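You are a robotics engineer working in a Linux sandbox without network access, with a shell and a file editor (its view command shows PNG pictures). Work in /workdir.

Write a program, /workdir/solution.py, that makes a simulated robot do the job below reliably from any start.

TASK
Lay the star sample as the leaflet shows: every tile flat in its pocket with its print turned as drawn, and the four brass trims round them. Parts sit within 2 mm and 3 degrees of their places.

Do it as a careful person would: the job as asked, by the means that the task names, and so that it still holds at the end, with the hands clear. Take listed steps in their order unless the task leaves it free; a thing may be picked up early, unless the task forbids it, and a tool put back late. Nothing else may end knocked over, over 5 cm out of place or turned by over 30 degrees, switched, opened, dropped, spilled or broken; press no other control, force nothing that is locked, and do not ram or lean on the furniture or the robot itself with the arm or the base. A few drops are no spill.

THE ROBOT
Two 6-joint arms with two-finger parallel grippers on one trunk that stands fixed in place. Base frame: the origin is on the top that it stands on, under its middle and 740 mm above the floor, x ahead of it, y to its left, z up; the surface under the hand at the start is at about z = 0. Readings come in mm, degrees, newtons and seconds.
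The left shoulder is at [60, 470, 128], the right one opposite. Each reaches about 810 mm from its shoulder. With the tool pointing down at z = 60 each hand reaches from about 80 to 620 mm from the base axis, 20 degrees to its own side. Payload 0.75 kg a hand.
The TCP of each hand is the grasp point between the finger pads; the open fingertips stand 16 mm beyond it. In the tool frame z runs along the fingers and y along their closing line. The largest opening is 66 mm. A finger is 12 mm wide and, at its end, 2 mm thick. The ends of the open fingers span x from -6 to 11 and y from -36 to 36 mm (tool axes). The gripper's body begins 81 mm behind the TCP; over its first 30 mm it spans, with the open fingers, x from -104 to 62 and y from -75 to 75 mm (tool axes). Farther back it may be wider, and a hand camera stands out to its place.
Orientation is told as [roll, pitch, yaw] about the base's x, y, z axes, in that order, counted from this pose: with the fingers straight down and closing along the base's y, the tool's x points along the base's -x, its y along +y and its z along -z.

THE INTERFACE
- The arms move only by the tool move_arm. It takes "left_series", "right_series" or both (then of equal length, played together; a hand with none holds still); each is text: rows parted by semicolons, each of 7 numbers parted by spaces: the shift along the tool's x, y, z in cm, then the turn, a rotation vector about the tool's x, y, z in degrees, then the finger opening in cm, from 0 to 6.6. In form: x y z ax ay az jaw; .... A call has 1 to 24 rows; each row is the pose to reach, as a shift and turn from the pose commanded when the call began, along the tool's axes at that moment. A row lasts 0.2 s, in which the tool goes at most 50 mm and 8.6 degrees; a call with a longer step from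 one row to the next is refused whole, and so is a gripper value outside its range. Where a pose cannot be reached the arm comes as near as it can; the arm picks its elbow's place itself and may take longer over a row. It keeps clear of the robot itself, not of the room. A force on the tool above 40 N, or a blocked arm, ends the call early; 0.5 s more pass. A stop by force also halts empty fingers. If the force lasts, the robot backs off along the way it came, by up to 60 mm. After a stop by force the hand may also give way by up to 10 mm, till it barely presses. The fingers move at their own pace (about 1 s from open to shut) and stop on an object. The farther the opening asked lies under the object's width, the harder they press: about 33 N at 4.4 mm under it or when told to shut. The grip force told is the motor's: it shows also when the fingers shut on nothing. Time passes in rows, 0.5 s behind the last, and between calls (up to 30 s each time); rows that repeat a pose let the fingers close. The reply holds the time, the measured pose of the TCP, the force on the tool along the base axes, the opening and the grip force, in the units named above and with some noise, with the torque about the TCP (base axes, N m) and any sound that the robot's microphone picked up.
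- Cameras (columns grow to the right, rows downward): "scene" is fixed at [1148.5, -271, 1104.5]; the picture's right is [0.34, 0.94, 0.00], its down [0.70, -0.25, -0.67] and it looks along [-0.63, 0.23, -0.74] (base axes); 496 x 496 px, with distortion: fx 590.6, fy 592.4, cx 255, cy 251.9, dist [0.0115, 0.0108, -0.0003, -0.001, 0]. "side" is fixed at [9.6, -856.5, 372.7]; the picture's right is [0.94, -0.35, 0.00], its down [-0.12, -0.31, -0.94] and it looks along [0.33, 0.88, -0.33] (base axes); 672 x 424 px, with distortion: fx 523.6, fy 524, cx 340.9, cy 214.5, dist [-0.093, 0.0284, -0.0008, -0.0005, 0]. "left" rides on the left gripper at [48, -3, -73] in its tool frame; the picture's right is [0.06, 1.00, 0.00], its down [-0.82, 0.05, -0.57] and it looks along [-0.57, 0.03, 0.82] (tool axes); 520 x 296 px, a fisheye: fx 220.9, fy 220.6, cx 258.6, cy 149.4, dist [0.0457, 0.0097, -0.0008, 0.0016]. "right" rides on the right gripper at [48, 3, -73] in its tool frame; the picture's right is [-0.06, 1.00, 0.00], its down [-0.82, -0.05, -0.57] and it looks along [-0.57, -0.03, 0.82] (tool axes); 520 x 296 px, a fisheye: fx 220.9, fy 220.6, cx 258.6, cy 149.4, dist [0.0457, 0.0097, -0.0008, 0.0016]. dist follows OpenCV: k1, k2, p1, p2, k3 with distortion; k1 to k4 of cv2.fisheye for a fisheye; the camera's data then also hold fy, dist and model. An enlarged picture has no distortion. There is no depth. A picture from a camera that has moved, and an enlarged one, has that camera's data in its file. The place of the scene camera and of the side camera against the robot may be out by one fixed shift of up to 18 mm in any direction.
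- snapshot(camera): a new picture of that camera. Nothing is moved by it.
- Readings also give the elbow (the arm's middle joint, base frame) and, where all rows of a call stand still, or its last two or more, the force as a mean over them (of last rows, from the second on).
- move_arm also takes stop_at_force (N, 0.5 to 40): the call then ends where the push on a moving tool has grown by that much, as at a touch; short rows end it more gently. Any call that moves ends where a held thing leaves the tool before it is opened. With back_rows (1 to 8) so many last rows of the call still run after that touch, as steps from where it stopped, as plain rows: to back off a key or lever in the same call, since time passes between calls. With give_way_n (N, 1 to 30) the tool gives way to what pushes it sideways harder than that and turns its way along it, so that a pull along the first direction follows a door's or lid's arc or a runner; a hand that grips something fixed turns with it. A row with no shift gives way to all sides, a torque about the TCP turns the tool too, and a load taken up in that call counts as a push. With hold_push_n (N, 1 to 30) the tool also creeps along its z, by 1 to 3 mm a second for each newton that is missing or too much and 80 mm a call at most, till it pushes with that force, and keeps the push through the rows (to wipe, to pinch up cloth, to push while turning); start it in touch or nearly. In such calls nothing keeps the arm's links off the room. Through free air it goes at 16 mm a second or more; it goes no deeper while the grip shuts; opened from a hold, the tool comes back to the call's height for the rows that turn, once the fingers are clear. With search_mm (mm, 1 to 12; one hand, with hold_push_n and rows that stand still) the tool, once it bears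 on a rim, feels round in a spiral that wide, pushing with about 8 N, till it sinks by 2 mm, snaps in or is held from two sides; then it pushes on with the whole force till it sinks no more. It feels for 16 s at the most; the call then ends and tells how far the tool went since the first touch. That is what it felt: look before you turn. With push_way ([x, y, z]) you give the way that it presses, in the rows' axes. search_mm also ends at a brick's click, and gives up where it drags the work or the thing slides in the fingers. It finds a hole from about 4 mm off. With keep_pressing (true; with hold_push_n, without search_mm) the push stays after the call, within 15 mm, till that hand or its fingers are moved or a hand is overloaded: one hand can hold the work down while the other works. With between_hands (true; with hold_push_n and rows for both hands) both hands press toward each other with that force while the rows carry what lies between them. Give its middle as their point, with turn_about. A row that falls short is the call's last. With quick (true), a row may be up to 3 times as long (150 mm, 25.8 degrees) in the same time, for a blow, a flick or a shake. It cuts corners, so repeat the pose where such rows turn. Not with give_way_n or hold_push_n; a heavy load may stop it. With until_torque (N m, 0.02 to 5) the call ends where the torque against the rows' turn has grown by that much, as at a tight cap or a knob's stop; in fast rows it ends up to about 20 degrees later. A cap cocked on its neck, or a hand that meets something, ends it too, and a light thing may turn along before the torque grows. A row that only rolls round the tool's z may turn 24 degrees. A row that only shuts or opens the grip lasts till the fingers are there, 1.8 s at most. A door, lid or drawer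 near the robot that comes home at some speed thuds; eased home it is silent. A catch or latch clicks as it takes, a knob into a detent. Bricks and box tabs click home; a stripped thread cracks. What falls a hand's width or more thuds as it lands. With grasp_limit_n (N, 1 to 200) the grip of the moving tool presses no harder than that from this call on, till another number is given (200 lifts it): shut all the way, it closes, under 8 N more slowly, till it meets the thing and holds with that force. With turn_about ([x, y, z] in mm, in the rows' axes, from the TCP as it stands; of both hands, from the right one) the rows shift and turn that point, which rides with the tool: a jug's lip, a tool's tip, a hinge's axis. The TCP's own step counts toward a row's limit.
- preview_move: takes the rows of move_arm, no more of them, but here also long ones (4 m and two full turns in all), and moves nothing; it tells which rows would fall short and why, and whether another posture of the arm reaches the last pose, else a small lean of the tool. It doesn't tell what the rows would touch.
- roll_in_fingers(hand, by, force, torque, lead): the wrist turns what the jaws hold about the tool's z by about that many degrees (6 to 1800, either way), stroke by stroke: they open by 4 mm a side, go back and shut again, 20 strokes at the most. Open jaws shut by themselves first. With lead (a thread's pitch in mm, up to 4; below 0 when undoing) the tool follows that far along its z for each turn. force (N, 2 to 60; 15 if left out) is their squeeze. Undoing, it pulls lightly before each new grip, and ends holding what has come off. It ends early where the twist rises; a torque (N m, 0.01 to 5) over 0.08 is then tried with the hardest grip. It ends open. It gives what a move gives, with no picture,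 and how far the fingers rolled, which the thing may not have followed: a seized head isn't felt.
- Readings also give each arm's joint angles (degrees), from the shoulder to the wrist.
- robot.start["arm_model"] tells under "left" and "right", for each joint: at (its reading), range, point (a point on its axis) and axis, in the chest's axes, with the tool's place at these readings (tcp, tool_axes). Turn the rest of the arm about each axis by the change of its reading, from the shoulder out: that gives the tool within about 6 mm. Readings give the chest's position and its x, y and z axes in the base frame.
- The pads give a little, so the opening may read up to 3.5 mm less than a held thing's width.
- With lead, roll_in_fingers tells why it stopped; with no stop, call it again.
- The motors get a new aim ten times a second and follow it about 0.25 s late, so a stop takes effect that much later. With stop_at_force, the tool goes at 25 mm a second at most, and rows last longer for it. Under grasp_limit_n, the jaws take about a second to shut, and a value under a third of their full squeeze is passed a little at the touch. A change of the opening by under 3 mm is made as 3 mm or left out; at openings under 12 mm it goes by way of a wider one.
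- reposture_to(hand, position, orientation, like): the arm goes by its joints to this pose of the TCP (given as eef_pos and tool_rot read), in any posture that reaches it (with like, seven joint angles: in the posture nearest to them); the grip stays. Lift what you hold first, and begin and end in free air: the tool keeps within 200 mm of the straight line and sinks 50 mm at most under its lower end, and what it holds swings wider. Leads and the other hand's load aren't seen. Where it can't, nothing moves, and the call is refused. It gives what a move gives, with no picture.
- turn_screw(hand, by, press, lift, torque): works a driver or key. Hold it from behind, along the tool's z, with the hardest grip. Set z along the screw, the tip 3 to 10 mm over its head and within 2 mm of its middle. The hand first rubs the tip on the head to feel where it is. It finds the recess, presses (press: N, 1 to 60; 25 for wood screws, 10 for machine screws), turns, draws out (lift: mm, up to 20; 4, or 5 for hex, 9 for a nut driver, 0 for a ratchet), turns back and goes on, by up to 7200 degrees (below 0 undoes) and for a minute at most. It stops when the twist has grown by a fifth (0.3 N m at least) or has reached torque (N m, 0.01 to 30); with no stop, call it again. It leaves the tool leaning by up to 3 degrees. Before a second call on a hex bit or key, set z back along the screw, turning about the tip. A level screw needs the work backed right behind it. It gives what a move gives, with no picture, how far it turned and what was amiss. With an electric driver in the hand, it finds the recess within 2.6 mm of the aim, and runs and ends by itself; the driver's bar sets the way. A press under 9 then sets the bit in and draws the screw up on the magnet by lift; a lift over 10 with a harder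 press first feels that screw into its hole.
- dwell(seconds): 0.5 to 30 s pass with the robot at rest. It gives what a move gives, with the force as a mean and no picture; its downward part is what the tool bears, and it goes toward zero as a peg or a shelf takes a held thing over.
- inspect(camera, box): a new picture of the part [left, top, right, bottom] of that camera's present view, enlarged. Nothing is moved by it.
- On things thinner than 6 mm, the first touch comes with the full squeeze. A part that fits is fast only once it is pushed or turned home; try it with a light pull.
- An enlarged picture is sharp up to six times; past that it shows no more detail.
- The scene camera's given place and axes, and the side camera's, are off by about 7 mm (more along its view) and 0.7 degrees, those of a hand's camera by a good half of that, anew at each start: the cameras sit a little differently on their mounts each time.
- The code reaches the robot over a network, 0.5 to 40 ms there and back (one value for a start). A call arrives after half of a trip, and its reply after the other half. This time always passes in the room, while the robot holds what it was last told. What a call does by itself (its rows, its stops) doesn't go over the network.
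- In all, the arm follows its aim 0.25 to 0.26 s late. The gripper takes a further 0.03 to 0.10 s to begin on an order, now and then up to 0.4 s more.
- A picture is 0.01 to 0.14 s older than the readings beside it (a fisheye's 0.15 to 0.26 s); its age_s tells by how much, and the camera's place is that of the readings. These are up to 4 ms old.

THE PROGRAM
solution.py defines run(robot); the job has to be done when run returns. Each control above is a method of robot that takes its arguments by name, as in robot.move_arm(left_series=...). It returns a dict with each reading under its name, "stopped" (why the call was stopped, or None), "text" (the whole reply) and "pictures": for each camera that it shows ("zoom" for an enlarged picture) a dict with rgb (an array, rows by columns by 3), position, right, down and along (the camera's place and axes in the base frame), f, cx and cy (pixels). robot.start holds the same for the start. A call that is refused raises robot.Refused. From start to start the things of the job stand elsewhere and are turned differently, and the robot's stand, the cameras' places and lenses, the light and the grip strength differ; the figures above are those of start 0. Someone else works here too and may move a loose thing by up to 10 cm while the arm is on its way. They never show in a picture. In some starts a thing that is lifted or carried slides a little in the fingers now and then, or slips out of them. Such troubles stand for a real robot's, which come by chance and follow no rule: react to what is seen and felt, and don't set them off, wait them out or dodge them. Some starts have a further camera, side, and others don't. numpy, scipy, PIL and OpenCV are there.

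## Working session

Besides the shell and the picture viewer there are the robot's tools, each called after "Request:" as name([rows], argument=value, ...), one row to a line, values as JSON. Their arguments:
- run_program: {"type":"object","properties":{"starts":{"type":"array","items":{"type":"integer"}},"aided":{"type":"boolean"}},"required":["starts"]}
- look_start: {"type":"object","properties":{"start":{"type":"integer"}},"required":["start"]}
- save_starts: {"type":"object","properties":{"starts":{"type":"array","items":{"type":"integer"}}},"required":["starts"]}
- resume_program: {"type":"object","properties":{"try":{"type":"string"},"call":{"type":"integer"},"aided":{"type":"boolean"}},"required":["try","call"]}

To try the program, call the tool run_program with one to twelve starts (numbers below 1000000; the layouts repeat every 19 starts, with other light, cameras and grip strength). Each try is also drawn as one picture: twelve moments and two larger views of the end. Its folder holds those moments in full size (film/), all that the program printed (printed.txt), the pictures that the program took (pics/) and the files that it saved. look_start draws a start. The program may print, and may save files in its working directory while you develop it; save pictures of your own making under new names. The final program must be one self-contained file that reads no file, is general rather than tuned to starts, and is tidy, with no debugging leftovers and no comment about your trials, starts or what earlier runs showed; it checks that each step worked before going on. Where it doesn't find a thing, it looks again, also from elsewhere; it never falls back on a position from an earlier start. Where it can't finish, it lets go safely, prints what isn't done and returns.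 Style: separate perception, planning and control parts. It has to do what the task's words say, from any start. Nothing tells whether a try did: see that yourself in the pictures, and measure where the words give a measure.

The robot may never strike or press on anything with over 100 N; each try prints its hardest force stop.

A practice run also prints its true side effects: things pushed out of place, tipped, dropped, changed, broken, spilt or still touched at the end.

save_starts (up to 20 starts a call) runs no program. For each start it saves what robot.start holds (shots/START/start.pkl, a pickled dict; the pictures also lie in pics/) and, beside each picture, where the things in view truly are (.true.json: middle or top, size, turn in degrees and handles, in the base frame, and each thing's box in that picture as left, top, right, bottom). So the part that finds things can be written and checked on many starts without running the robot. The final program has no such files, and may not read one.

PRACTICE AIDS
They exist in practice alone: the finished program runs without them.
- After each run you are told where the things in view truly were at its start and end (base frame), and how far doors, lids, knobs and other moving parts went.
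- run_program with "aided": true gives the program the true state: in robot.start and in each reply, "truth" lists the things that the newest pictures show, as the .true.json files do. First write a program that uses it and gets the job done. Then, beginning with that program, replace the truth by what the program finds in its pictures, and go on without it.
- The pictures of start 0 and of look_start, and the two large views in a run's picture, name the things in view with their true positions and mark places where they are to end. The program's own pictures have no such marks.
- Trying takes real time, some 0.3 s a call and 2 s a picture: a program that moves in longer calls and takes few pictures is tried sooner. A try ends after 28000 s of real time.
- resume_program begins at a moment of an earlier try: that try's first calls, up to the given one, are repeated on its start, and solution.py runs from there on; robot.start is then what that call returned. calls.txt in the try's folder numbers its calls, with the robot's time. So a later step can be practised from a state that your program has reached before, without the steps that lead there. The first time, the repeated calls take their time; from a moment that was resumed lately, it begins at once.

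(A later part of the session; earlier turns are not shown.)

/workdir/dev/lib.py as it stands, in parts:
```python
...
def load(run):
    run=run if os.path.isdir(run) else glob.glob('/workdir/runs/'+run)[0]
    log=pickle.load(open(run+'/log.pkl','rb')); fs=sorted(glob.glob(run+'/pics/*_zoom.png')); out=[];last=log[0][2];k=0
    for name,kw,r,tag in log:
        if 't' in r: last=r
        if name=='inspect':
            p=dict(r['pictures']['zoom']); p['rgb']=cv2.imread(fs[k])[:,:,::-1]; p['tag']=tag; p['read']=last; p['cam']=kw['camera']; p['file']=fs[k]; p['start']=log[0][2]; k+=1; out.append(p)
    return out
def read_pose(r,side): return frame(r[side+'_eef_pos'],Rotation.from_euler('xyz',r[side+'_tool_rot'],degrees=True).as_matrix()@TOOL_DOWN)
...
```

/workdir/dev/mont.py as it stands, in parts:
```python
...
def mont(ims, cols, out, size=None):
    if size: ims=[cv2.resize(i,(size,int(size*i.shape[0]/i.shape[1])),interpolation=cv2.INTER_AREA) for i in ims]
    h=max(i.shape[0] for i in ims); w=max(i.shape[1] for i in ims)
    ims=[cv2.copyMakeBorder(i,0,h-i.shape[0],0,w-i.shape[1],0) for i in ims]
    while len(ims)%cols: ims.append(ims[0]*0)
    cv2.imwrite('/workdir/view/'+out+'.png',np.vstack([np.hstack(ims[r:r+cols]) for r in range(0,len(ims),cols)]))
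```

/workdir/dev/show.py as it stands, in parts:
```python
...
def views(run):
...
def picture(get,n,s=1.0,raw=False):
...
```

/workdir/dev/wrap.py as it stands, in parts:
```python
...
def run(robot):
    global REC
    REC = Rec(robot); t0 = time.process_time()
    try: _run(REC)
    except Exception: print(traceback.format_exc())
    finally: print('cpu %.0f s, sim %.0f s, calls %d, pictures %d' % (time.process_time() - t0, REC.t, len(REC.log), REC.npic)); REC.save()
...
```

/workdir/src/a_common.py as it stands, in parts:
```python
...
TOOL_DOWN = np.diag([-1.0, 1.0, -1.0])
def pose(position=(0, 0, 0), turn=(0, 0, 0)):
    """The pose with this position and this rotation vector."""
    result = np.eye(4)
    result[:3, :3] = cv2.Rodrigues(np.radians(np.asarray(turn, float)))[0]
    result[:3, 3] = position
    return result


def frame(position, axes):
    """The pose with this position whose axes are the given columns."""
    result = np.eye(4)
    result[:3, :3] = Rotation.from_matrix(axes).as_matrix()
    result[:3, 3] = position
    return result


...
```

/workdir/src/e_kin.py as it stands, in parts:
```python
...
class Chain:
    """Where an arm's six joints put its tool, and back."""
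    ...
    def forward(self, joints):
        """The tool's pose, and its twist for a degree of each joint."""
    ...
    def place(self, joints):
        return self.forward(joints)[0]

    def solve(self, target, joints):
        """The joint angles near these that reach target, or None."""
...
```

```bash
cd /workdir && sed -n 1,140p runs/019_start1/printed.txt | cut -c1-200
```

```text
[24 p7 t54] grid [314.76  16.27   0.  ] 6.505332561455439 [array([ 0.39,  0.36, -0.55, -3.2 ,  2.49,  1.65]), array([ 0.29,  0.33, -0.14,  0.43, -0.47,  0.34])] worst [0.9  0.81 0.78 0.29 0.16 0.13]
[33 p10 t77] right the centre tile of step 2 at (-27, -26) mm from the grid's middle from [ 234.32 -267.32   13.46] yaw 0 lean 0 gap 7.0 slot yaw 7
[35 p11 t80]    above part 1.00 [-0.07  1.45 -1.19  0.29] z 12.3 tilt 2.4
[37 p12 t82]       miss [-0.44 -0.31 -4.48 -0.13  0.12  0.27] part 1.00 [-1.1  -0.51 -0.3   0.13] z 12.0 tilt 0.8
[39 p13 t84]       miss [ 0.6   1.1  -0.34 -0.52  0.44  0.04] part 1.00 [ 0.53  0.35 -0.45 -0.04] z 11.5 tilt 0.6
[41 p14 t86]       miss [-0.1   0.39 -2.86 -0.23  0.13  0.06] part 1.00 [-0.21  0.3   0.26  0.01] z 11.8 tilt 0.6
[43 p15 t87]       miss [ 0.76  1.52  1.5  -0.61  0.55  0.06] part 0.99 [-0.01  0.2   0.16  0.09] z 11.9 tilt 0.6
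[45 p16 t88]       miss [ 0.61  0.33  0.22 -0.81  0.46  0.12] part 0.99 [ 0.53  0.39  0.43 -0.04] z 12.4 tilt 0.7
[46 p16 t90]    gripped 49.1
[48 p17 t92]    lifted held 0.94 [ 0.59 -0.3   0.21  0.11] 2.9px depth 5.2
[50 p18 t96]    over held 1.00 [-0.08  0.09  0.22 -0.16] 0.4px depth 5.0 grid 0.98 [ 0.17 -0.    0.35  0.01]
[52 p19 t98]       miss [-0.82  0.14 -2.06 -0.07 -0.01  0.31] held 0.99 [-0.09  0.09  0.23 -0.15] 0.4px depth 5.0 grid 1.00 [-0.12 -0.53 -0.09 -0.06]
[54 p20 t99]       miss [-0.15  0.29  0.34 -0.91  0.39  0.2 ] held 0.97 [-0.12  0.1   0.31 -0.18] 0.4px depth 4.9 grid 0.99 [ 0.53  0.3  -0.11  0.03]
[57 p21 t102]    seated 0.99 [ 0.95  0.67 -1.01  1.83 -0.73  0.13] grid 0.97 [0.12 0.06 0.07 0.01]
[60 p22 t108]    seated 0.77 [ 0.76  0.71 -0.79  2.2  -0.24  0.25] grid 1.00 [ 0.94 -0.81 -0.04 -0.01]
[62 p23 t112]    seated 0.67 [ 0.67  0.68 -0.61  2.18 -0.08  0.28] grid 1.00 [ 1.34 -0.34  0.29 -0.  ]
[62 p23 t112] left the centre tile of step 2 at (26, 26) mm from the grid's middle from [303.64 306.57  12.03] yaw 0 lean 0 gap 7.0 slot yaw -173
[67 p24 t126]    above part 0.89 [-1.03 -2.22  0.86  0.13] z 12.9 tilt 1.2
[69 p25 t128]       miss [-3.9  -0.44 -6.27  0.4   0.29 -0.04] part 0.86 [-0.46 -0.95 -1.75  0.04] z 11.1 tilt 1.1
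[71 p26 t130]       miss [ 0.72 -0.81  0.54  1.07  0.22  0.63] part 0.85 [ 0.31 -0.18  0.13 -0.01] z 11.3 tilt 1.0
[73 p27 t132]       miss [ 0.35 -2.88 -1.9  -0.01 -0.19  0.14] part 0.86 [-0.19  0.01 -0.01 -0.03] z 11.3 tilt 1.0
[75 p28 t133]       miss [-0.05 -0.05  0.61  1.01  0.34 -0.3 ] part 0.85 [-0.    0.22 -0.16  0.02] z 11.1 tilt 1.0
[76 p28 t134]    gripped 49.1
[78 p29 t137]    lifted held 0.91 [-0.08 -0.35  0.04 -0.15] 1.4px depth 6.4
[80 p30 t141]    over held 0.98 [ 0.83  0.28 -1.06 -0.02] 2.8px depth 7.4 grid 1.00 [ 1.25 -0.09  0.1  -0.01]
[82 p31 t143]       miss [-2.77  0.58 -3.64  0.25  0.3  -0.16] held 0.97 [ 0.    0.   -0.    0.02] 0.0px depth 7.4 grid 0.99 [-0.17  0.1  -0.06 -0.03]
[84 p32 t144]       miss [-0.66  0.35 -0.39  0.45 -0.21  0.  ] held 0.99 [-0.01 -0.01  0.01  0.02] 0.1px depth 7.4 grid 0.99 [0.   0.08 0.05 0.06]
[86 p33 t146]       miss [-0.08  0.1  -0.73  0.96 -0.01  0.  ] held 0.99 [-0.04  0.01  0.06 -0.06] 0.1px depth 7.3 grid 1.00 [-0.24  0.1  -0.09  0.02]
[89 p34 t149]    seated 0.99 [-0.    0.29 -0.49 -2.37  0.36  0.28] grid 1.00 [ 0.19 -0.39 -0.67  0.01]
[92 p35 t155]    seated 0.79 [ 0.07  0.27 -0.37 -2.68  0.12  0.34] grid 1.00 [ 0.01  0.72  0.03 -0.07]
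[94 p36 t159]    seated 0.92 [ 0.07  0.34 -0.3  -2.16  0.41  0.19] grid 0.94 [-0.39 -1.1  -0.08 -0.09]
[94 p36 t159] left the centre tile of step 2 at (-26, 26) mm from the grid's middle from [378.19 307.96   8.1 ] yaw 0 lean 0 gap 7.0 slot yaw -83
[96 p37 t162]    above part 1.00 [-2.15 -1.03  3.07  0.66] z 11.2 tilt 2.4
[98 p38 t164]       miss [-1.45 -0.01 -7.93  0.5   1.08  0.46] part 0.97 [ 1.47 -0.86  0.91  0.27] z 12.1 tilt 1.5
[100 p39 t166]       miss [-1.32  1.35 -0.97  1.22  1.62  0.02] part 0.97 [-1.64  0.56  0.26  0.03] z 12.3 tilt 0.9
[102 p40 t168]       miss [ 0.4  -0.76 -3.51  0.02  0.04  0.04] part 0.95 [-0.22 -0.02 -0.11 -0.1 ] z 12.2 tilt 0.9
[104 p41 t169]       miss [ 0.86 -1.    0.08  0.32  0.54  0.08] part 0.95 [ 0.11  0.2  -0.13  0.07] z 12.1 tilt 0.8
[105 p41 t170]    gripped 49.1
[107 p42 t173]    lifted held 0.95 [-0.17 -0.15  0.01 -0.24] 0.9px depth 6.9
[109 p43 t177]    over held 0.84 [-0.89 -0.3   1.01 -0.08] 2.8px depth 5.9 grid 0.97 [-0.3   0.98 -0.04  0.05]
[111 p44 t179]       miss [-3.    2.07 -4.19  0.67  0.41 -0.34] held 0.80 [ 0.01 -0.01  0.01  0.06] 0.1px depth 5.9 grid 0.93 [ 0.21 -0.23  0.71 -0.05]
[113 p45 t180]       miss [ 0.13 -0.8   2.48 -0.56 -0.51 -0.32] held 0.78 [0.27 0.13 0.22 1.07] 1.8px depth 5.6 grid 0.85 [ 0.16  0.14 -0.54  0.03]
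[115 p46 t182]       miss [ 0.26 -0.83 -1.44 -0.04 -0.33  0.12] held 0.84 [ 0.06 -0.02 -0.06  0.14] 0.2px depth 5.8 grid 0.83 [-0.07  0.16 -0.46 -0.06]
[117 p47 t183]       miss [ 0.44  0.47 -0.04  0.43 -0.33  0.05] held 0.84 [ 0.06 -0.02 -0.07  0.12] 0.2px depth 5.8 grid 0.85 [-0.11 -0.16  0.1   0.01]
[120 p48 t186]    seated 0.82 [-0.36 -0.79 -1.96 -0.57 -1.53 -0.03] grid 0.99 [ 0.34  0.5  -0.41  0.06]
[123 p49 t192]    seated 0.61 [-0.07  0.02 -0.61  1.15 -3.46  0.58] grid 1.00 [-0.65  0.12 -0.17 -0.14]
[126 p50 t199]    seated 0.51 [-0.19  0.1  -0.49  1.15 -2.77  0.45] grid 0.97 [ 1.04  0.36 -0.06 -0.16]
[126 p50 t199] NOT SEATED
[126 p50 t199] left the centre tile of step 2 at (26, -27) mm from the grid's middle from [446.63 307.62  14.03] yaw 0 lean 10 gap 7.0 slot yaw 97
[128 p51 t203]    above part 1.00 [-0.47 -0.62 -2.1   0.26] z 11.9 tilt 0.8
[130 p52 t206]       miss [-1.39  2.33 -7.08  0.55  0.75  0.41] part 0.96 [-0.26 -0.05  0.12 -0.02] z 12.1 tilt 1.4
[132 p53 t207]       miss [ 0.45 -0.22 -0.49  0.28  1.07  0.42] part 0.95 [ 0.41 -0.28 -0.26  0.1 ] z 11.8 tilt 1.6
[134 p54 t209]       miss [ 0.52 -0.25 -2.07 -0.27 -0.09  0.01] part 0.94 [-0.17  0.24  0.18 -0.05] z 12.0 tilt 1.6
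[136 p55 t210]       miss [-0.49  0.45 -0.43 -0.04  0.39  0.13] part 0.91 [ 0.11 -0.13 -0.25  0.02] z 11.7 tilt 1.6
[137 p55 t211]    gripped 49.1
[139 p56 t214]    lifted held 0.91 [ 0.12  0.08 -0.22  0.13] 0.4px depth 6.2
[142 p57 t223]    over held 0.83 [-0.42 -0.14  0.43 -0.21] 1.3px depth 5.7 grid 0.89 [ 0.04 -0.85 -0.    0.06]
[144 p58 t225]       miss [-3.07  1.29 -5.18  0.11  0.38 -0.25] held 0.90 [-0.33 -0.12  0.58  0.38] 1.3px depth 5.6 grid 0.90 [-0.07 -0.06  0.38 -0.04]
[146 p59 t227]       miss [ 0.54 -2.04  3.55 -0.31 -0.28 -0.07] held 0.90 [-0.39 -0.14  0.58  0.14] 1.3px depth 5.6 grid 0.76 [ 0.73  0.26 -0.41  0.04]
[148 p60 t228]       miss [ 1.41 -1.08  1.71 -0.22 -0.48  0.02] held 0.92 [-0.35 -0.13  0.53  0.22] 1.2px depth 5.6 grid 0.76 [-0.67 -0.25 -0.34 -0.09]
[150 p61 t230]       miss [-0.38 -0.52 -1.05  0.27  0.18 -0.08] held 0.94 [-0.35 -0.12  0.51  0.15] 1.2px depth 5.7 grid 0.83 [-0.14 -0.15  0.14 -0.04]
[152 p62 t231]       miss [-0.52 -0.35 -0.88  0.28  0.22 -0.09] held 0.92 [-0.38 -0.14  0.51  0.09] 1.3px depth 5.7 grid 0.83 [ 0.01 -0.02  0.03 -0.  ]
[155 p63 t234]    seated 0.86 [ 0.02  0.46 -1.74  1.18  0.82 -0.44] grid 0.90 [ 0.01  0.21 -0.28  0.07]
[159 p64 t245]    seated 0.77 [-0.05  0.34 -1.51  0.66  1.49 -0.35] grid 0.96 [ 0.71 -0.34  0.25 -0.03]
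[161 p65 t250]    seated 0.34 [-0.15  0.07 -0.9  -0.54  2.27 -0.22] grid 0.96 [-0.4   0.46 -0.41 -0.03]
[161 p65 t250] NOT SEATED
[161 p65 t250] left the point tile of step 3 at (-80, 27) mm from the grid's middle from [231.16 305.33  13.84] yaw 0 lean 0 gap 7.0 slot yaw -173
[163 p66 t253]    above part 1.00 [-0.75 -2.36 -0.95  0.34] z 12.9 tilt 2.4
[165 p67 t255]       miss [-3.61 -0.19 -7.28  0.62  0.71  0.06] part 0.86 [-0.09 -0.94 -1.07  0.  ] z 11.8 tilt 2.0
[167 p68 t257]       miss [-0.47  0.54 -0.68  1.78  0.85 -0.  ] part 0.86 [-0.11  0.17  0.11  0.04] z 11.9 tilt 1.6
[169 p69 t258]       miss [ 0.43 -2.69 -3.12 -0.11  0.07 -0.17] part 0.86 [-0.01  0.02 -0.25 -0.12] z 11.7 tilt 1.3
[171 p70 t260]       miss [ 0.33 -1.07  0.19  0.83  0.63 -0.27] part 0.86 [ 0.    0.16 -0.13 -0.04] z 11.5 tilt 1.3
[172 p70 t261]    gripped 49.1
[174 p71 t264]    lifted held 0.97 [ 0.7   0.02 -1.2   0.02] 2.2px depth 7.5
[176 p72 t268]    over held 0.93 [ 0.01 -0.02  0.09  0.2 ] 0.3px depth 7.4 grid 0.94 [ 1.34  0.56  0.2  -0.04]
[178 p73 t270]       miss [-2.61  1.92 -1.06  0.31  0.22  0.05] held 0.94 [-0.01 -0.03  0.07  0.14] 0.2px depth 7.4 grid 0.84 [-0.14  0.03 -0.45 -0.06]
[180 p74 t271]       miss [-0.13 -1.45  0.51 -0.56 -0.58 -0.07] held 0.94 [-0.02 -0.03  0.09  0.12] 0.2px depth 7.5 grid 0.89 [-0.03 -0.42  0.18  0.02]
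[182 p75 t273]       miss [-0.72  0.45 -2.41  0.47 -0.1  -0.05] held 0.93 [-0.03 -0.03  0.09  0.08] 0.2px depth 7.4 grid 0.81 [-0.15  0.21 -0.03 -0.04]
[184 p76 t274]       miss [-0.38 -0.15  0.47  0.49 -0.08 -0.05] held 0.94 [-0.07 -0.02  0.13  0.  ] 0.2px depth 7.4 grid 0.79 [0.21 0.36 0.14 0.04]
[187 p77 t277]    seated 0.89 [-0.58 -0.39 -0.26 -1.18  1.14 -0.06] grid 0.96 [-0.13  0.41 -0.58  0.05]
[187 p77 t277] left the point tile of step 3 at (80, 26) mm from the grid's middle from [303.92 228.17  13.06] yaw 270 lean 0 gap 7.0 slot yaw -173
[190 p78 t282]    above part 1.00 [-0.04 -1.89 -0.21  0.2 ] z 12.8 tilt 2.3
[192 p79 t285]       miss [-0.6   1.02 -7.44  0.53  0.3   0.36] part 0.86 [-0.23 -0.52 -1.55  0.07] z 11.3 tilt 1.3
[194 p80 t286]       miss [ 1.99 -3.05  1.8   0.77  0.89 -0.25] part 0.86 [ 0.02 -0.03  0.08 -0.1 ] z 11.4 tilt 0.6
[196 p81 t287]       miss [ 1.02 -0.72 -1.28  0.96  0.79 -0.36] part 0.86 [ 0.41 -0.45  0.27 -0.39] z 11.7 tilt 0.5
[198 p82 t289]       miss [ 1.74 -1.97 -2.35  0.1  -0.27  0.28] part 0.87 [-0.94  0.08 -0.31  0.37] z 11.3 tilt 0.2
[200 p83 t290]       miss [ 2.39 -1.43  1.46  0.83  0.14 -0.41] part 0.87 [ 0.64  0.17 -0.08 -0.04] z 11.3 tilt 0.2
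[202 p84 t292]       miss [ 0.62 -0.99  0.24  0.81  0.42  0.11] part 0.87 [ 0.07 -0.14  0.19 -0.05] z 11.4 tilt 0.2
[203 p84 t293]    gripped 49.1
[205 p85 t295]    lifted held 0.91 [-0.22  0.61 -0.29 -0.77] 2.9px depth 5.7
[207 p86 t300]    over held 0.91 [ 1.14 -0.43 -1.27  0.65] 3.3px depth 6.9 grid 0.85 [-0.18  0.34  0.11  0.02]
[209 p87 t302]       miss [-3.13  1.94 -4.92  0.29  0.56 -0.23] held 0.91 [ 0.08  0.   -0.12  0.16] 0.2px depth 7.0 grid 0.94 [ 1.54 -1.09  0.65 -0.05]
[211 p88 t303]       miss [ 0.58 -1.21  2.05 -0.39 -0.19 -0.28] held 0.90 [ 0.02  0.   -0.1  -0.  ] 0.1px depth 7.1 grid 0.94 [ 0.02  0.33 -0.68  0.09]
[213 p89 t304]       miss [ 1.02 -0.36 -0.71  0.05  0.07 -0.05] held 0.87 [-0.02  0.02 -0.06 -0.1 ] 0.2px depth 7.0 grid 0.87 [-0.42 -0.19  0.26 -0.13]
[215 p90 t306]       miss [ 0.66 -0.15 -0.52  0.08  0.09 -0.03] held 0.87 [ 0.    0.02 -0.07 -0.06] 0.2px depth 7.0 grid 0.86 [ 0.06 -0.11  0.01 -0.02]
[217 p91 t307]       miss [ 0.64 -0.21 -0.35  0.11  0.08 -0.04] held 0.87 [-0.03  0.02 -0.03 -0.12] 0.3px depth 7.0 grid 0.87 [-0.08 -0.05 -0.07  0.  ]
[219 p92 t308]       miss [-0.29  0.51  3.03  0.3   0.42 -0.05] held 0.84 [-0.02  0.02 -0.05 -0.09] 0.2px depth 7.0 grid 0.81 [ 0.79 -0.65 -0.08  0.05]
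[221 p93 t309]       miss [ 1.41 -2.1   1.78 -0.39  0.1   0.01] held 0.84 [-0.03  0.03 -0.07 -0.13] 0.3px depth 7.0 grid 0.78 [-0.65  0.74  0.17  0.01]
[223 p94 t310]       miss [ 0.15 -0.27  0.21  0.01  0.42 -0.01] held 0.85 [ 0.    0.02 -0.08 -0.04] 0.2px depth 7.0 grid 0.76 [-0.12 -0.   -0.28  0.02]
[226 p95 t312]    seated 1.00 [-0.08 -0.4   0.31 -0.78  0.1   0.02] grid 0.90 [ 0.11 -0.15 -0.1   0.  ]
[226 p95 t312] right the point tile of step 3 at (-80, -26) mm from the grid's middle from [ 233.61 -189.63   13.89] yaw 0 lean 0 gap 7.0 slot yaw 97
[231 p96 t326]    above part 1.00 [-0.29  2.65 -1.65  0.3 ] z 12.2 tilt 1.7
[233 p97 t328]       miss [-2.55 -2.1  -4.3  -0.13  0.06  0.24] part 0.98 [-1.03 -1.02 -0.44  0.04] z 11.8 tilt 0.8
[235 p98 t329]       miss [-0.6  -1.97 -1.37 -0.63 -0.14 -0.05] part 0.97 [ 0.4   0.52 -0.04 -0.1 ] z 11.8 tilt 0.8
[237 p99 t330]       miss [-1.1  -0.41 -4.03 -0.13 -0.04  0.09] part 0.96 [-0.59 -0.42  0.02  0.03] z 11.8 tilt 0.7
[239 p100 t332]       miss [ 1.21  3.13  0.96 -0.13 -0.03  0.02] part 0.97 [ 0.53  0.71  0.2  -0.08] z 12.0 tilt 0.7
[241 p101 t333]       miss [ 0.15 -0.16 -0.66 -0.73  0.16  0.05] part 0.97 [-0.2  -0.01  0.08  0.04] z 12.1 tilt 0.8
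[242 p101 t334]    gripped 49.1
[244 p102 t337]    lifted held 0.85 [ 0.07 -0.27  0.03  0.05] 1.2px depth 4.5
[246 p103 t341]    over held 0.72 [-0.44 -0.05  0.79 -0.22] 1.3px depth 3.8 grid 0.93 [ 0.77 -1.33 -0.13 -0.01]
[248 p104 t343]       miss [-0.63 -1.88 -4.09 -0.3  -0.04  0.02] held 0.83 [-0.31 -0.01  0.78  0.11] 1.2px depth 3.7 grid 0.88 [0.15 0.13 0.15 0.01]
[250 p105 t344]       miss [ 0.37  0.99  2.36 -0.04 -0.2   0.01] held 0.85 [-0.16 -0.05  0.46  0.39] 0.9px depth 4.1 grid 0.82 [0.01 0.12 0.13 0.02]
[252 p106 t346]       miss [-0.08  0.02 -2.47 -0.67 -0.   -0.04] held 0.86 [-0.02 -0.09  0.21  0.63] 0.9px depth 4.3 grid 0.81 [ 0.15 -0.41 -0.25 -0.04]
[254 p107 t347]       miss [ 0.34  0.87  2.38 -0.74  0.07  0.08] held 0.86 [-0.1  -0.12  0.2   0.45] 0.8px depth 4.3 grid 0.83 [ 0.15  0.1  -0.06 -0.02]
[256 p108 t348]       miss [-0.08 -0.1  -0.61 -0.73 -0.1  -0.06] held 0.86 [-0.04 -0.09  0.25  0.58] 0.9px depth 4.3 grid 0.79 [ 0.03 -0.04  0.1   0.14]
[259 p109 t352]    seated 0.97 [-0.16 -0.3   0.41 -0.32  0.72 -0.03] grid 0.89 [-0.68  0.12  0.01 -0.08]
[259 p109 t352] right the point tile of step 3 at (80, -27) mm from the grid's middle from [ 306.01 -188.82   12.52] yaw 270 lean 18 gap 7.0 slot yaw -83
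[262 p110 t358]    above part 1.00 [-1.45  0.38 -1.64  0.22] z 10.9 tilt 0.7
[264 p111 t360]       miss [-1.99 -2.53 -8.32 -0.61  0.69 -0.15] part 0.99 [-0.04  0.13  0.06 -0.09] z 10.9 tilt 0.6
[266 p112 t362]       miss [ 0.79  0.59  0.63 -0.6   0.99  0.29] part 0.98 [-0.03  0.19 -0.18  0.02] z 10.8 tilt 0.7
[268 p113 t363]       miss [ 1.68  1.03 -4.54  0.07  0.09  0.11] part 0.98 [-0.05  0.03 -0.1   0.04] z 10.7 tilt 0.8
[270 p114 t365]       miss [ 1.16  0.93 -0.31 -0.4   0.7   0.22] part 0.97 [ 0.25 -0.19  0.27  0.05] z 10.9 tilt 0.8
[271 p114 t366]    gripped 49.1
[273 p115 t369]    lifted held 0.95 [-0.19 -0.28  0.21 -0.46] 1.0px depth 5.3
[275 p116 t374]    over held 0.80 [-0.77  0.08  1.38  0.09] 2.2px depth 3.8 grid 0.96 [ 1.17  0.68  1.47 -0.11]
[277 p117 t376]       miss [-2.41  0.09 -5.15 -0.27  0.32  0.36] held 0.82 [ 0.1  -0.05 -0.08  0.02] 0.3px depth 3.9 grid 1.00 [ 0.17  0.05  0.35 -0.06]
[279 p118 t378]       miss [ 0.17  0.05  0.81 -0.56  0.31  0.01] held 0.78 [ 0.19 -0.02 -0.2   0.26] 0.5px depth 4.0 grid 0.95 [-0.29 -0.4  -0.42 -0.  ]
[281 p119 t380]       miss [-0.1  -0.96 -2.71 -1.45  0.91  0.19] held 0.86 [ 0.91 -0.22 -1.05  0.36] 2.6px depth 5.1 grid 1.00 [-0.07  0.06 -0.19 -0.01]
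[283 p120 t381]       miss [ 0.23  1.45 -0.55  0.2   0.12 -0.03] held 0.92 [ 0.2   0.13 -0.26  0.74] 0.6px depth 5.3 grid 0.99 [ 0.16 -0.01 -0.08 -0.02]
[285 p121 t382]       miss [-1.62 -0.44 -1.74 -0.28  0.57  0.08] held 0.90 [ 0.13  0.04 -0.15  0.35] 0.3px depth 5.2 grid 0.96 [ 0.14 -0.05  0.01 -0.06]
[287 p122 t383]       miss [ 0.32 -0.95 -0.83 -0.43  0.09 -0.11] held 0.89 [ 0.11  0.08 -0.15  0.37] 0.4px depth 5.2 grid 1.00 [-0.   -0.11  0.16  0.03]
[289 p123 t384]       miss [-1.03  0.43  0.54  0.02  0.38  0.27] held 0.90 [ 0.17  0.08 -0.23  0.56] 0.4px depth 5.3 grid 0.97 [-0.06  0.52 -0.19 -0.01]
[291 p124 t385]       miss [ 1.32 -0.35  0.36 -0.19 -0.17 -0.08] held 0.95 [ 0.35  0.2  -0.47  1.25] 0.9px depth 5.6 grid 0.99 [-0.18 -0.36  0.13 -0.  ]
[293 p125 t386]       miss [-0.45  0.18 -0.64  0.05  0.36 -0.26] held 0.89 [ 0.1   0.04 -0.13  0.34] 0.2px depth 5.2 grid 1.00 [-0.27 -0.41 -0.07  0.16]
[296 p126 t389]    seated 0.99 [ 0.27  0.6  -0.16  2.03 -0.44 -0.04] grid 0.95 [-0.39  0.42 -0.71 -0.03]
[300 p127 t400]    seated 1.00 [ 0.33  0.61 -0.14  1.97 -0.8   0.03] grid 0.98 [ 0.9  -0.6   0.2   0.07]
[302 p128 t405]    seated 0.83 [ 0.48  0.62  0.18  1.7  -1.66  0.11] grid 0.92 [ 1.04 -0.    0.52 -0.01]
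[302 p128 t405] right the point tile of step 4 at (-27, -80) mm from the grid's middle from [ 304.92 -267.11   16.08] yaw 180 lean 0 gap 7.0 slot yaw 97
[304 p129 t410]    above part 1.00 [ 0.89  0.65 -3.82  0.32] z 12.3 tilt 1.2
[306 p130 t412]       miss [-1.5  -0.3  -5.81 -0.36  0.5  -0.12] part 1.00 [-0.31  0.07 -0.2   0.11] z 12.1 tilt 0.5
```

View /workdir/start0/pics/000_scene.png

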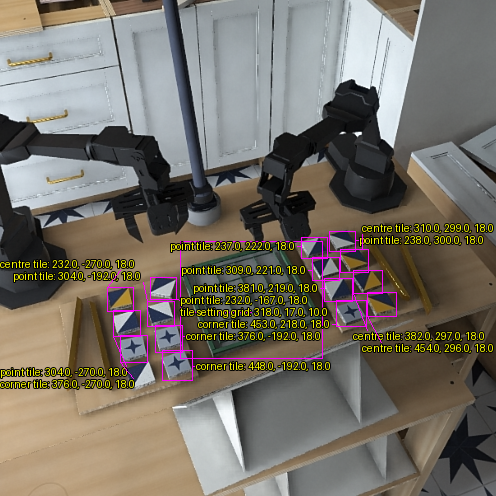

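```bash
cd /workdir/dev && cat mont.py && python3 - <<'E'
from show import *
ims=[]
for r in ('019_start1','019_start10','019_start13'):
    get,N=views(r)
    ims+=[picture(get,n,raw=True,s=0.9) for n in range(N-4,N)]
mont(ims,4,'a')
E
```

```text
import sys, cv2, numpy as np
def mont(ims, cols, out, size=None):
    if size: ims=[cv2.resize(i,(size,int(size*i.shape[0]/i.shape[1])),interpolation=cv2.INTER_AREA) for i in ims]
    h=max(i.shape[0] for i in ims); w=max(i.shape[1] for i in ims)
    ims=[cv2.copyMakeBorder(i,0,h-i.shape[0],0,w-i.shape[1],0) for i in ims]
    while len(ims)%cols: ims.append(ims[0]*0)
    cv2.imwrite('/workdir/view/'+out+'.png',np.vstack([np.hstack(ims[r:r+cols]) for r in range(0,len(ims),cols)]))
```

View /workdir/view/a.png

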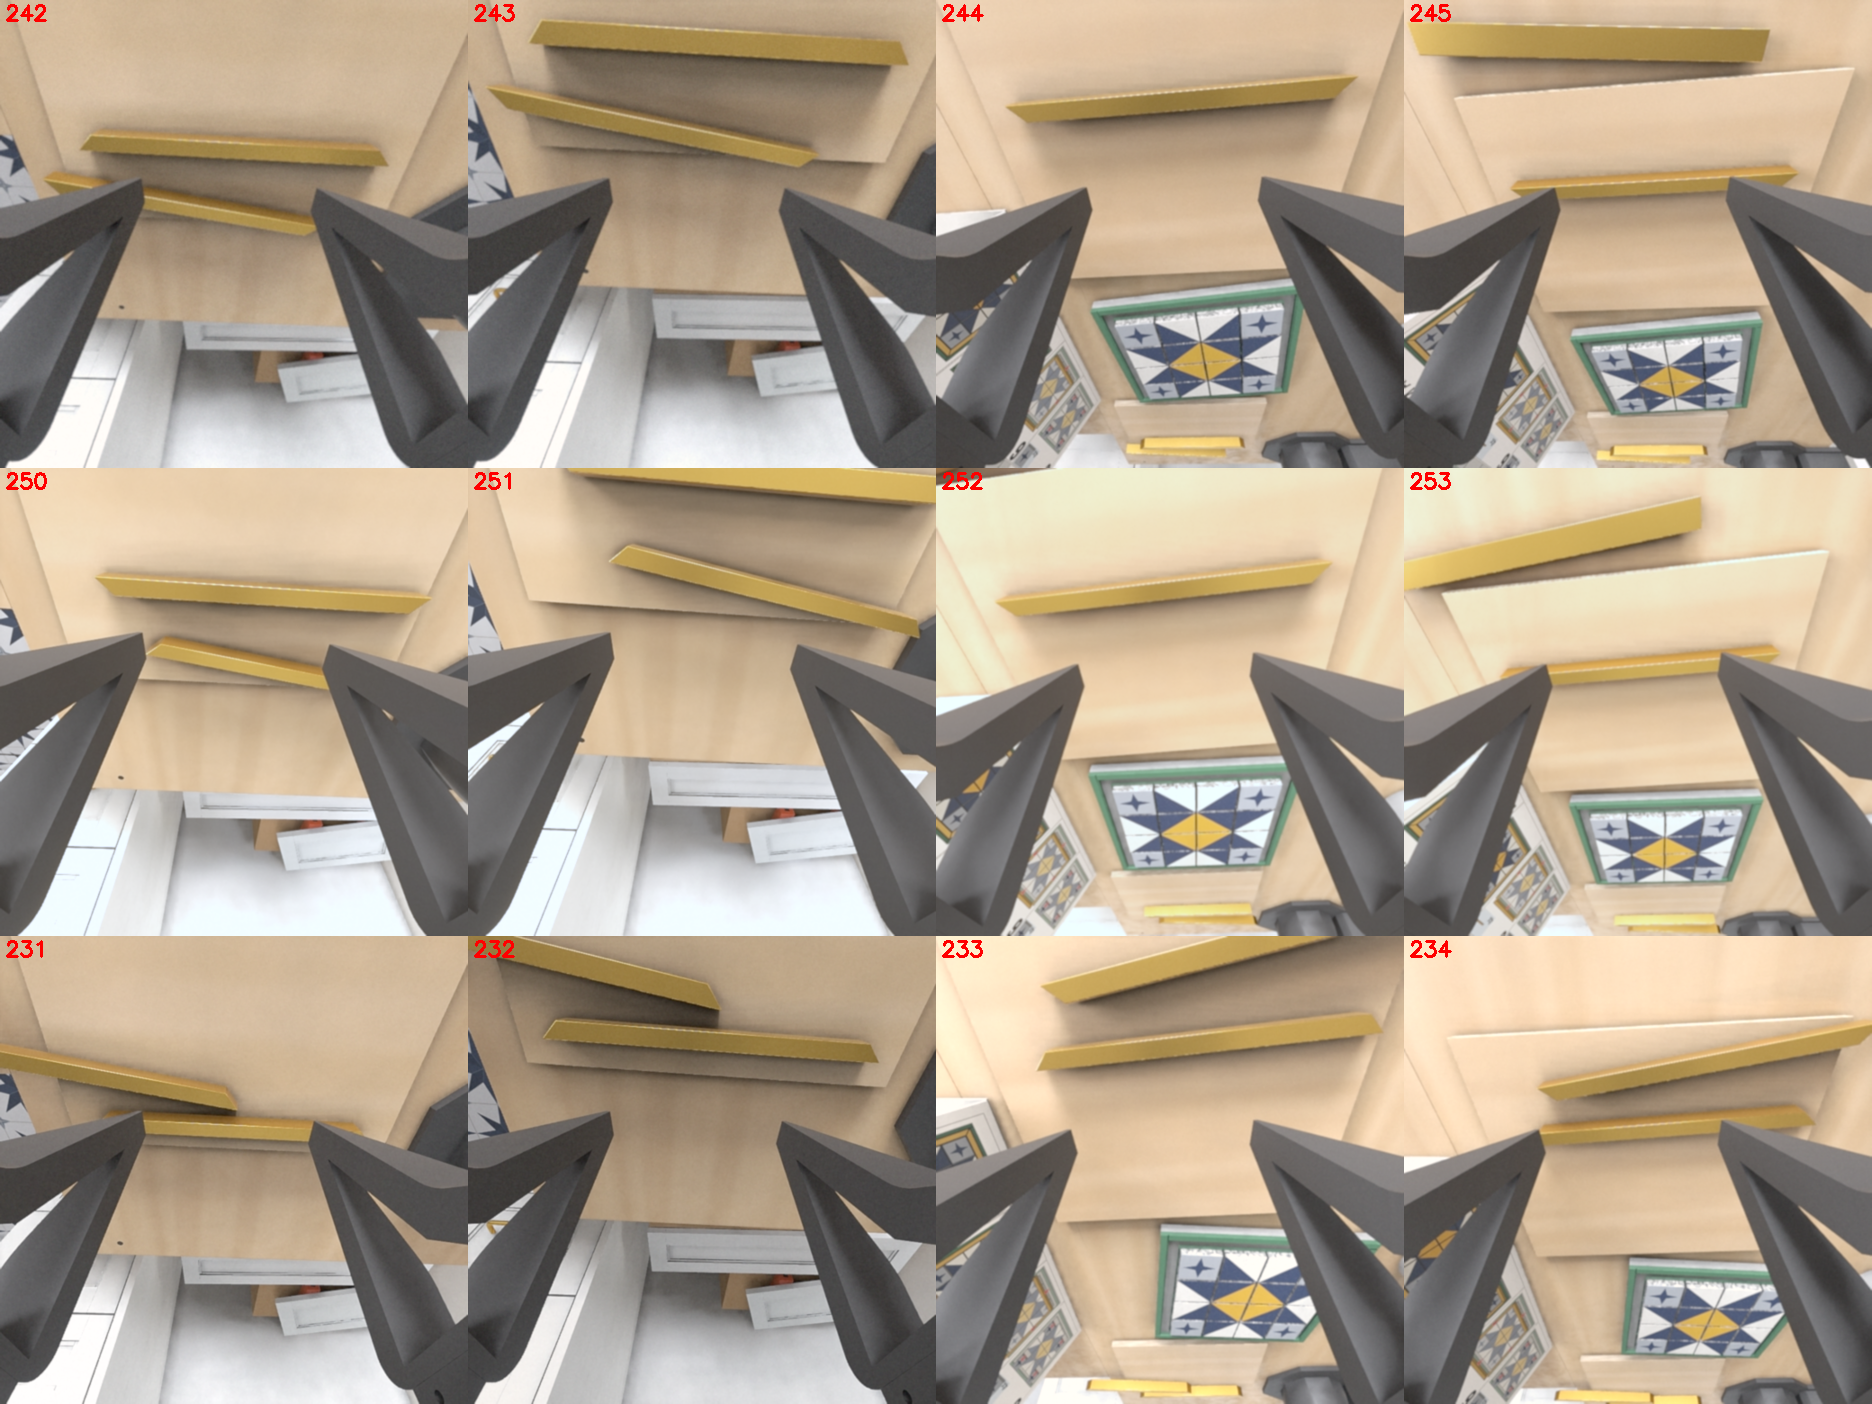

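```bash
cd /workdir/dev && cat > j2.py <<'E'
from lib import *
import pickle
def moves(run,side):
    log=pickle.load(open(run+'/log.pkl','rb')); ch=Chain(log[0][2],side); C=read_pose(log[0][2],side); out=[]
    def jq(r): return ch.solve(read_pose(r,side),np.array(r[side+'_joint angles'])[Chain.JOINTS])
    q=jq(log[0][2])
    for i,(name,kw,r,tag) in enumerate(log):
        if name=='reposture_to' and kw['hand']==side: C=frame(kw['position'],Rotation.from_euler('xyz',kw['orientation'],degrees=True).as_matrix()@TOOL_DOWN); q=jq(r)
        if name=='move_arm' and side+'_series' in kw:
            rows=np.array([[float(v) for v in x.split()] for x in kw[side+'_series'].split(';')]); P=[C@pose(x[:3]*10,x[3:6]) for x in rows]; C0=C; C=P[-1]; q1=jq(r)
            if r['stopped']: break
            Q=[];g=q
            for p in [C0]+P:
                g=ch.solve(p,g); Q.append(g)
            out.append(dict(i=i,Q=np.array(Q),q0=q,q1=q1,w=r[side+'_grip_width'],side=side,run=run,T=ch.place(q1),J=ch.forward(q1)[1],f=r[side+'_contact_force'],t=r['t'])); q=q1
    return out
if __name__=='__main__':
    D=[m for run in sorted(glob.glob('/workdir/runs/019_*')) for s in ('left','right') for m in moves(run,s)]
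    pickle.dump(D,open('j2.pkl','wb')); print(len(D))
E
python3 j2.py && python3 - <<'E'
import pickle,numpy as np
np.set_printoptions(precision=2,suppress=True,linewidth=200)
D=pickle.load(open('/workdir/dev/j2.pkl','rb'))
for j in range(6):
    print('J',j+1)
    for lo,hi in ((0.3,1),(1,3),(3,8),(8,200)):
        for sg in (1,-1):
            E=[];run=[]
            for m in D:
                Q=m['Q'][:,j]
                if len(Q)<3: continue
                d=m['q1'][j]-m['q0'][j]
                ext=Q[-2]
                # monotone at the end
                if len(Q)>4 and (Q[-2]-Q[max(1,len(Q)-7)])*sg<0: continue
                if lo<d*sg<=hi: E.append(m['q1'][j]-ext); run.append(m['run']+m['side'])
            E=np.array(E); run=np.array(run)
            if len(E)>5:
                R=E-np.array([E[run==r].mean() for r in run])
                print('  move %4.1f..%5.1f dir %+d n %3d lag mean %.2f sd %.2f within-arm sd %.2f'%(lo,hi,sg,len(E),E.mean(),E.std(),R.std()))
E
```

```text
1032
J 1
  move  0.3..  1.0 dir +1 n  28 lag mean -0.34 sd 0.10 within-arm sd 0.09
  move  0.3..  1.0 dir -1 n  14 lag mean 0.24 sd 0.07 within-arm sd 0.04
  move  1.0..  3.0 dir -1 n  19 lag mean 0.32 sd 0.09 within-arm sd 0.05
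  move  3.0..  8.0 dir +1 n  19 lag mean -0.31 sd 0.10 within-arm sd 0.08
  move  3.0..  8.0 dir -1 n  28 lag mean 0.25 sd 0.13 within-arm sd 0.10
  move  8.0..200.0 dir +1 n  78 lag mean -0.20 sd 0.38 within-arm sd 0.37
  move  8.0..200.0 dir -1 n  91 lag mean 0.01 sd 0.78 within-arm sd 0.75
J 2
  move  0.3..  1.0 dir +1 n  50 lag mean 0.41 sd 0.21 within-arm sd 0.19
  move  0.3..  1.0 dir -1 n  42 lag mean 1.86 sd 0.23 within-arm sd 0.17
  move  1.0..  3.0 dir +1 n  98 lag mean 0.41 sd 0.22 within-arm sd 0.21
  move  1.0..  3.0 dir -1 n  61 lag mean 1.81 sd 0.26 within-arm sd 0.22
  move  3.0..  8.0 dir +1 n  50 lag mean 0.33 sd 0.21 within-arm sd 0.19
  move  3.0..  8.0 dir -1 n  57 lag mean 1.27 sd 0.43 within-arm sd 0.40
  move  8.0..200.0 dir +1 n  93 lag mean 0.51 sd 0.42 within-arm sd 0.41
  move  8.0..200.0 dir -1 n  74 lag mean 0.66 sd 0.70 within-arm sd 0.69
J 3
  move  0.3..  1.0 dir +1 n 135 lag mean 0.06 sd 0.23 within-arm sd 0.22
  move  0.3..  1.0 dir -1 n  80 lag mean 0.97 sd 0.22 within-arm sd 0.19
  move  1.0..  3.0 dir +1 n 198 lag mean 0.10 sd 0.23 within-arm sd 0.22
  move  1.0..  3.0 dir -1 n  80 lag mean 1.00 sd 0.26 within-arm sd 0.22
  move  3.0..  8.0 dir +1 n  28 lag mean 0.13 sd 0.21 within-arm sd 0.18
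  move  3.0..  8.0 dir -1 n  63 lag mean 0.92 sd 0.27 within-arm sd 0.22
  move  8.0..200.0 dir +1 n  80 lag mean 0.26 sd 0.35 within-arm sd 0.33
  move  8.0..200.0 dir -1 n 107 lag mean 0.89 sd 0.57 within-arm sd 0.55
J 4
  move  0.3..  1.0 dir +1 n 119 lag mean -0.09 sd 0.15 within-arm sd 0.14
  move  0.3..  1.0 dir -1 n  99 lag mean 0.01 sd 0.15 within-arm sd 0.14
  move  1.0..  3.0 dir +1 n  12 lag mean -0.05 sd 0.16 within-arm sd 0.06
  move  1.0..  3.0 dir -1 n  27 lag mean 0.01 sd 0.16 within-arm sd 0.13
  move  3.0..  8.0 dir +1 n  10 lag mean -0.06 sd 0.21 within-arm sd 0.14
  move  3.0..  8.0 dir -1 n   7 lag mean 0.06 sd 0.14 within-arm sd 0.08
  move  8.0..200.0 dir +1 n  12 lag mean 0.04 sd 0.31 within-arm sd 0.26
  move  8.0..200.0 dir -1 n  13 lag mean -0.10 sd 0.39 within-arm sd 0.32
J 5
  move  0.3..  1.0 dir +1 n  45 lag mean 0.01 sd 0.24 within-arm sd 0.22
  move  0.3..  1.0 dir -1 n 106 lag mean 0.03 sd 0.23 within-arm sd 0.22
  move  1.0..  3.0 dir +1 n  68 lag mean -0.11 sd 0.25 within-arm sd 0.22
  move  1.0..  3.0 dir -1 n 178 lag mean 0.19 sd 0.24 within-arm sd 0.24
  move  3.0..  8.0 dir +1 n 142 lag mean -0.10 sd 0.23 within-arm sd 0.22
  move  3.0..  8.0 dir -1 n 104 lag mean 0.09 sd 0.16 within-arm sd 0.15
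  move  8.0..200.0 dir +1 n  93 lag mean 0.00 sd 0.33 within-arm sd 0.32
  move  8.0..200.0 dir -1 n  54 lag mean -0.03 sd 0.27 within-arm sd 0.24
J 6
  move  0.3..  1.0 dir +1 n  77 lag mean -0.16 sd 0.18 within-arm sd 0.15
  move  0.3..  1.0 dir -1 n  72 lag mean 0.19 sd 0.18 within-arm sd 0.17
  move  1.0..  3.0 dir +1 n  16 lag mean -0.21 sd 0.21 within-arm sd 0.16
  move  1.0..  3.0 dir -1 n  16 lag mean 0.18 sd 0.19 within-arm sd 0.17
  move  8.0..200.0 dir +1 n 122 lag mean 0.70 sd 2.17 within-arm sd 2.15
  move  8.0..200.0 dir -1 n 131 lag mean -0.94 sd 2.53 within-arm sd 2.51
```

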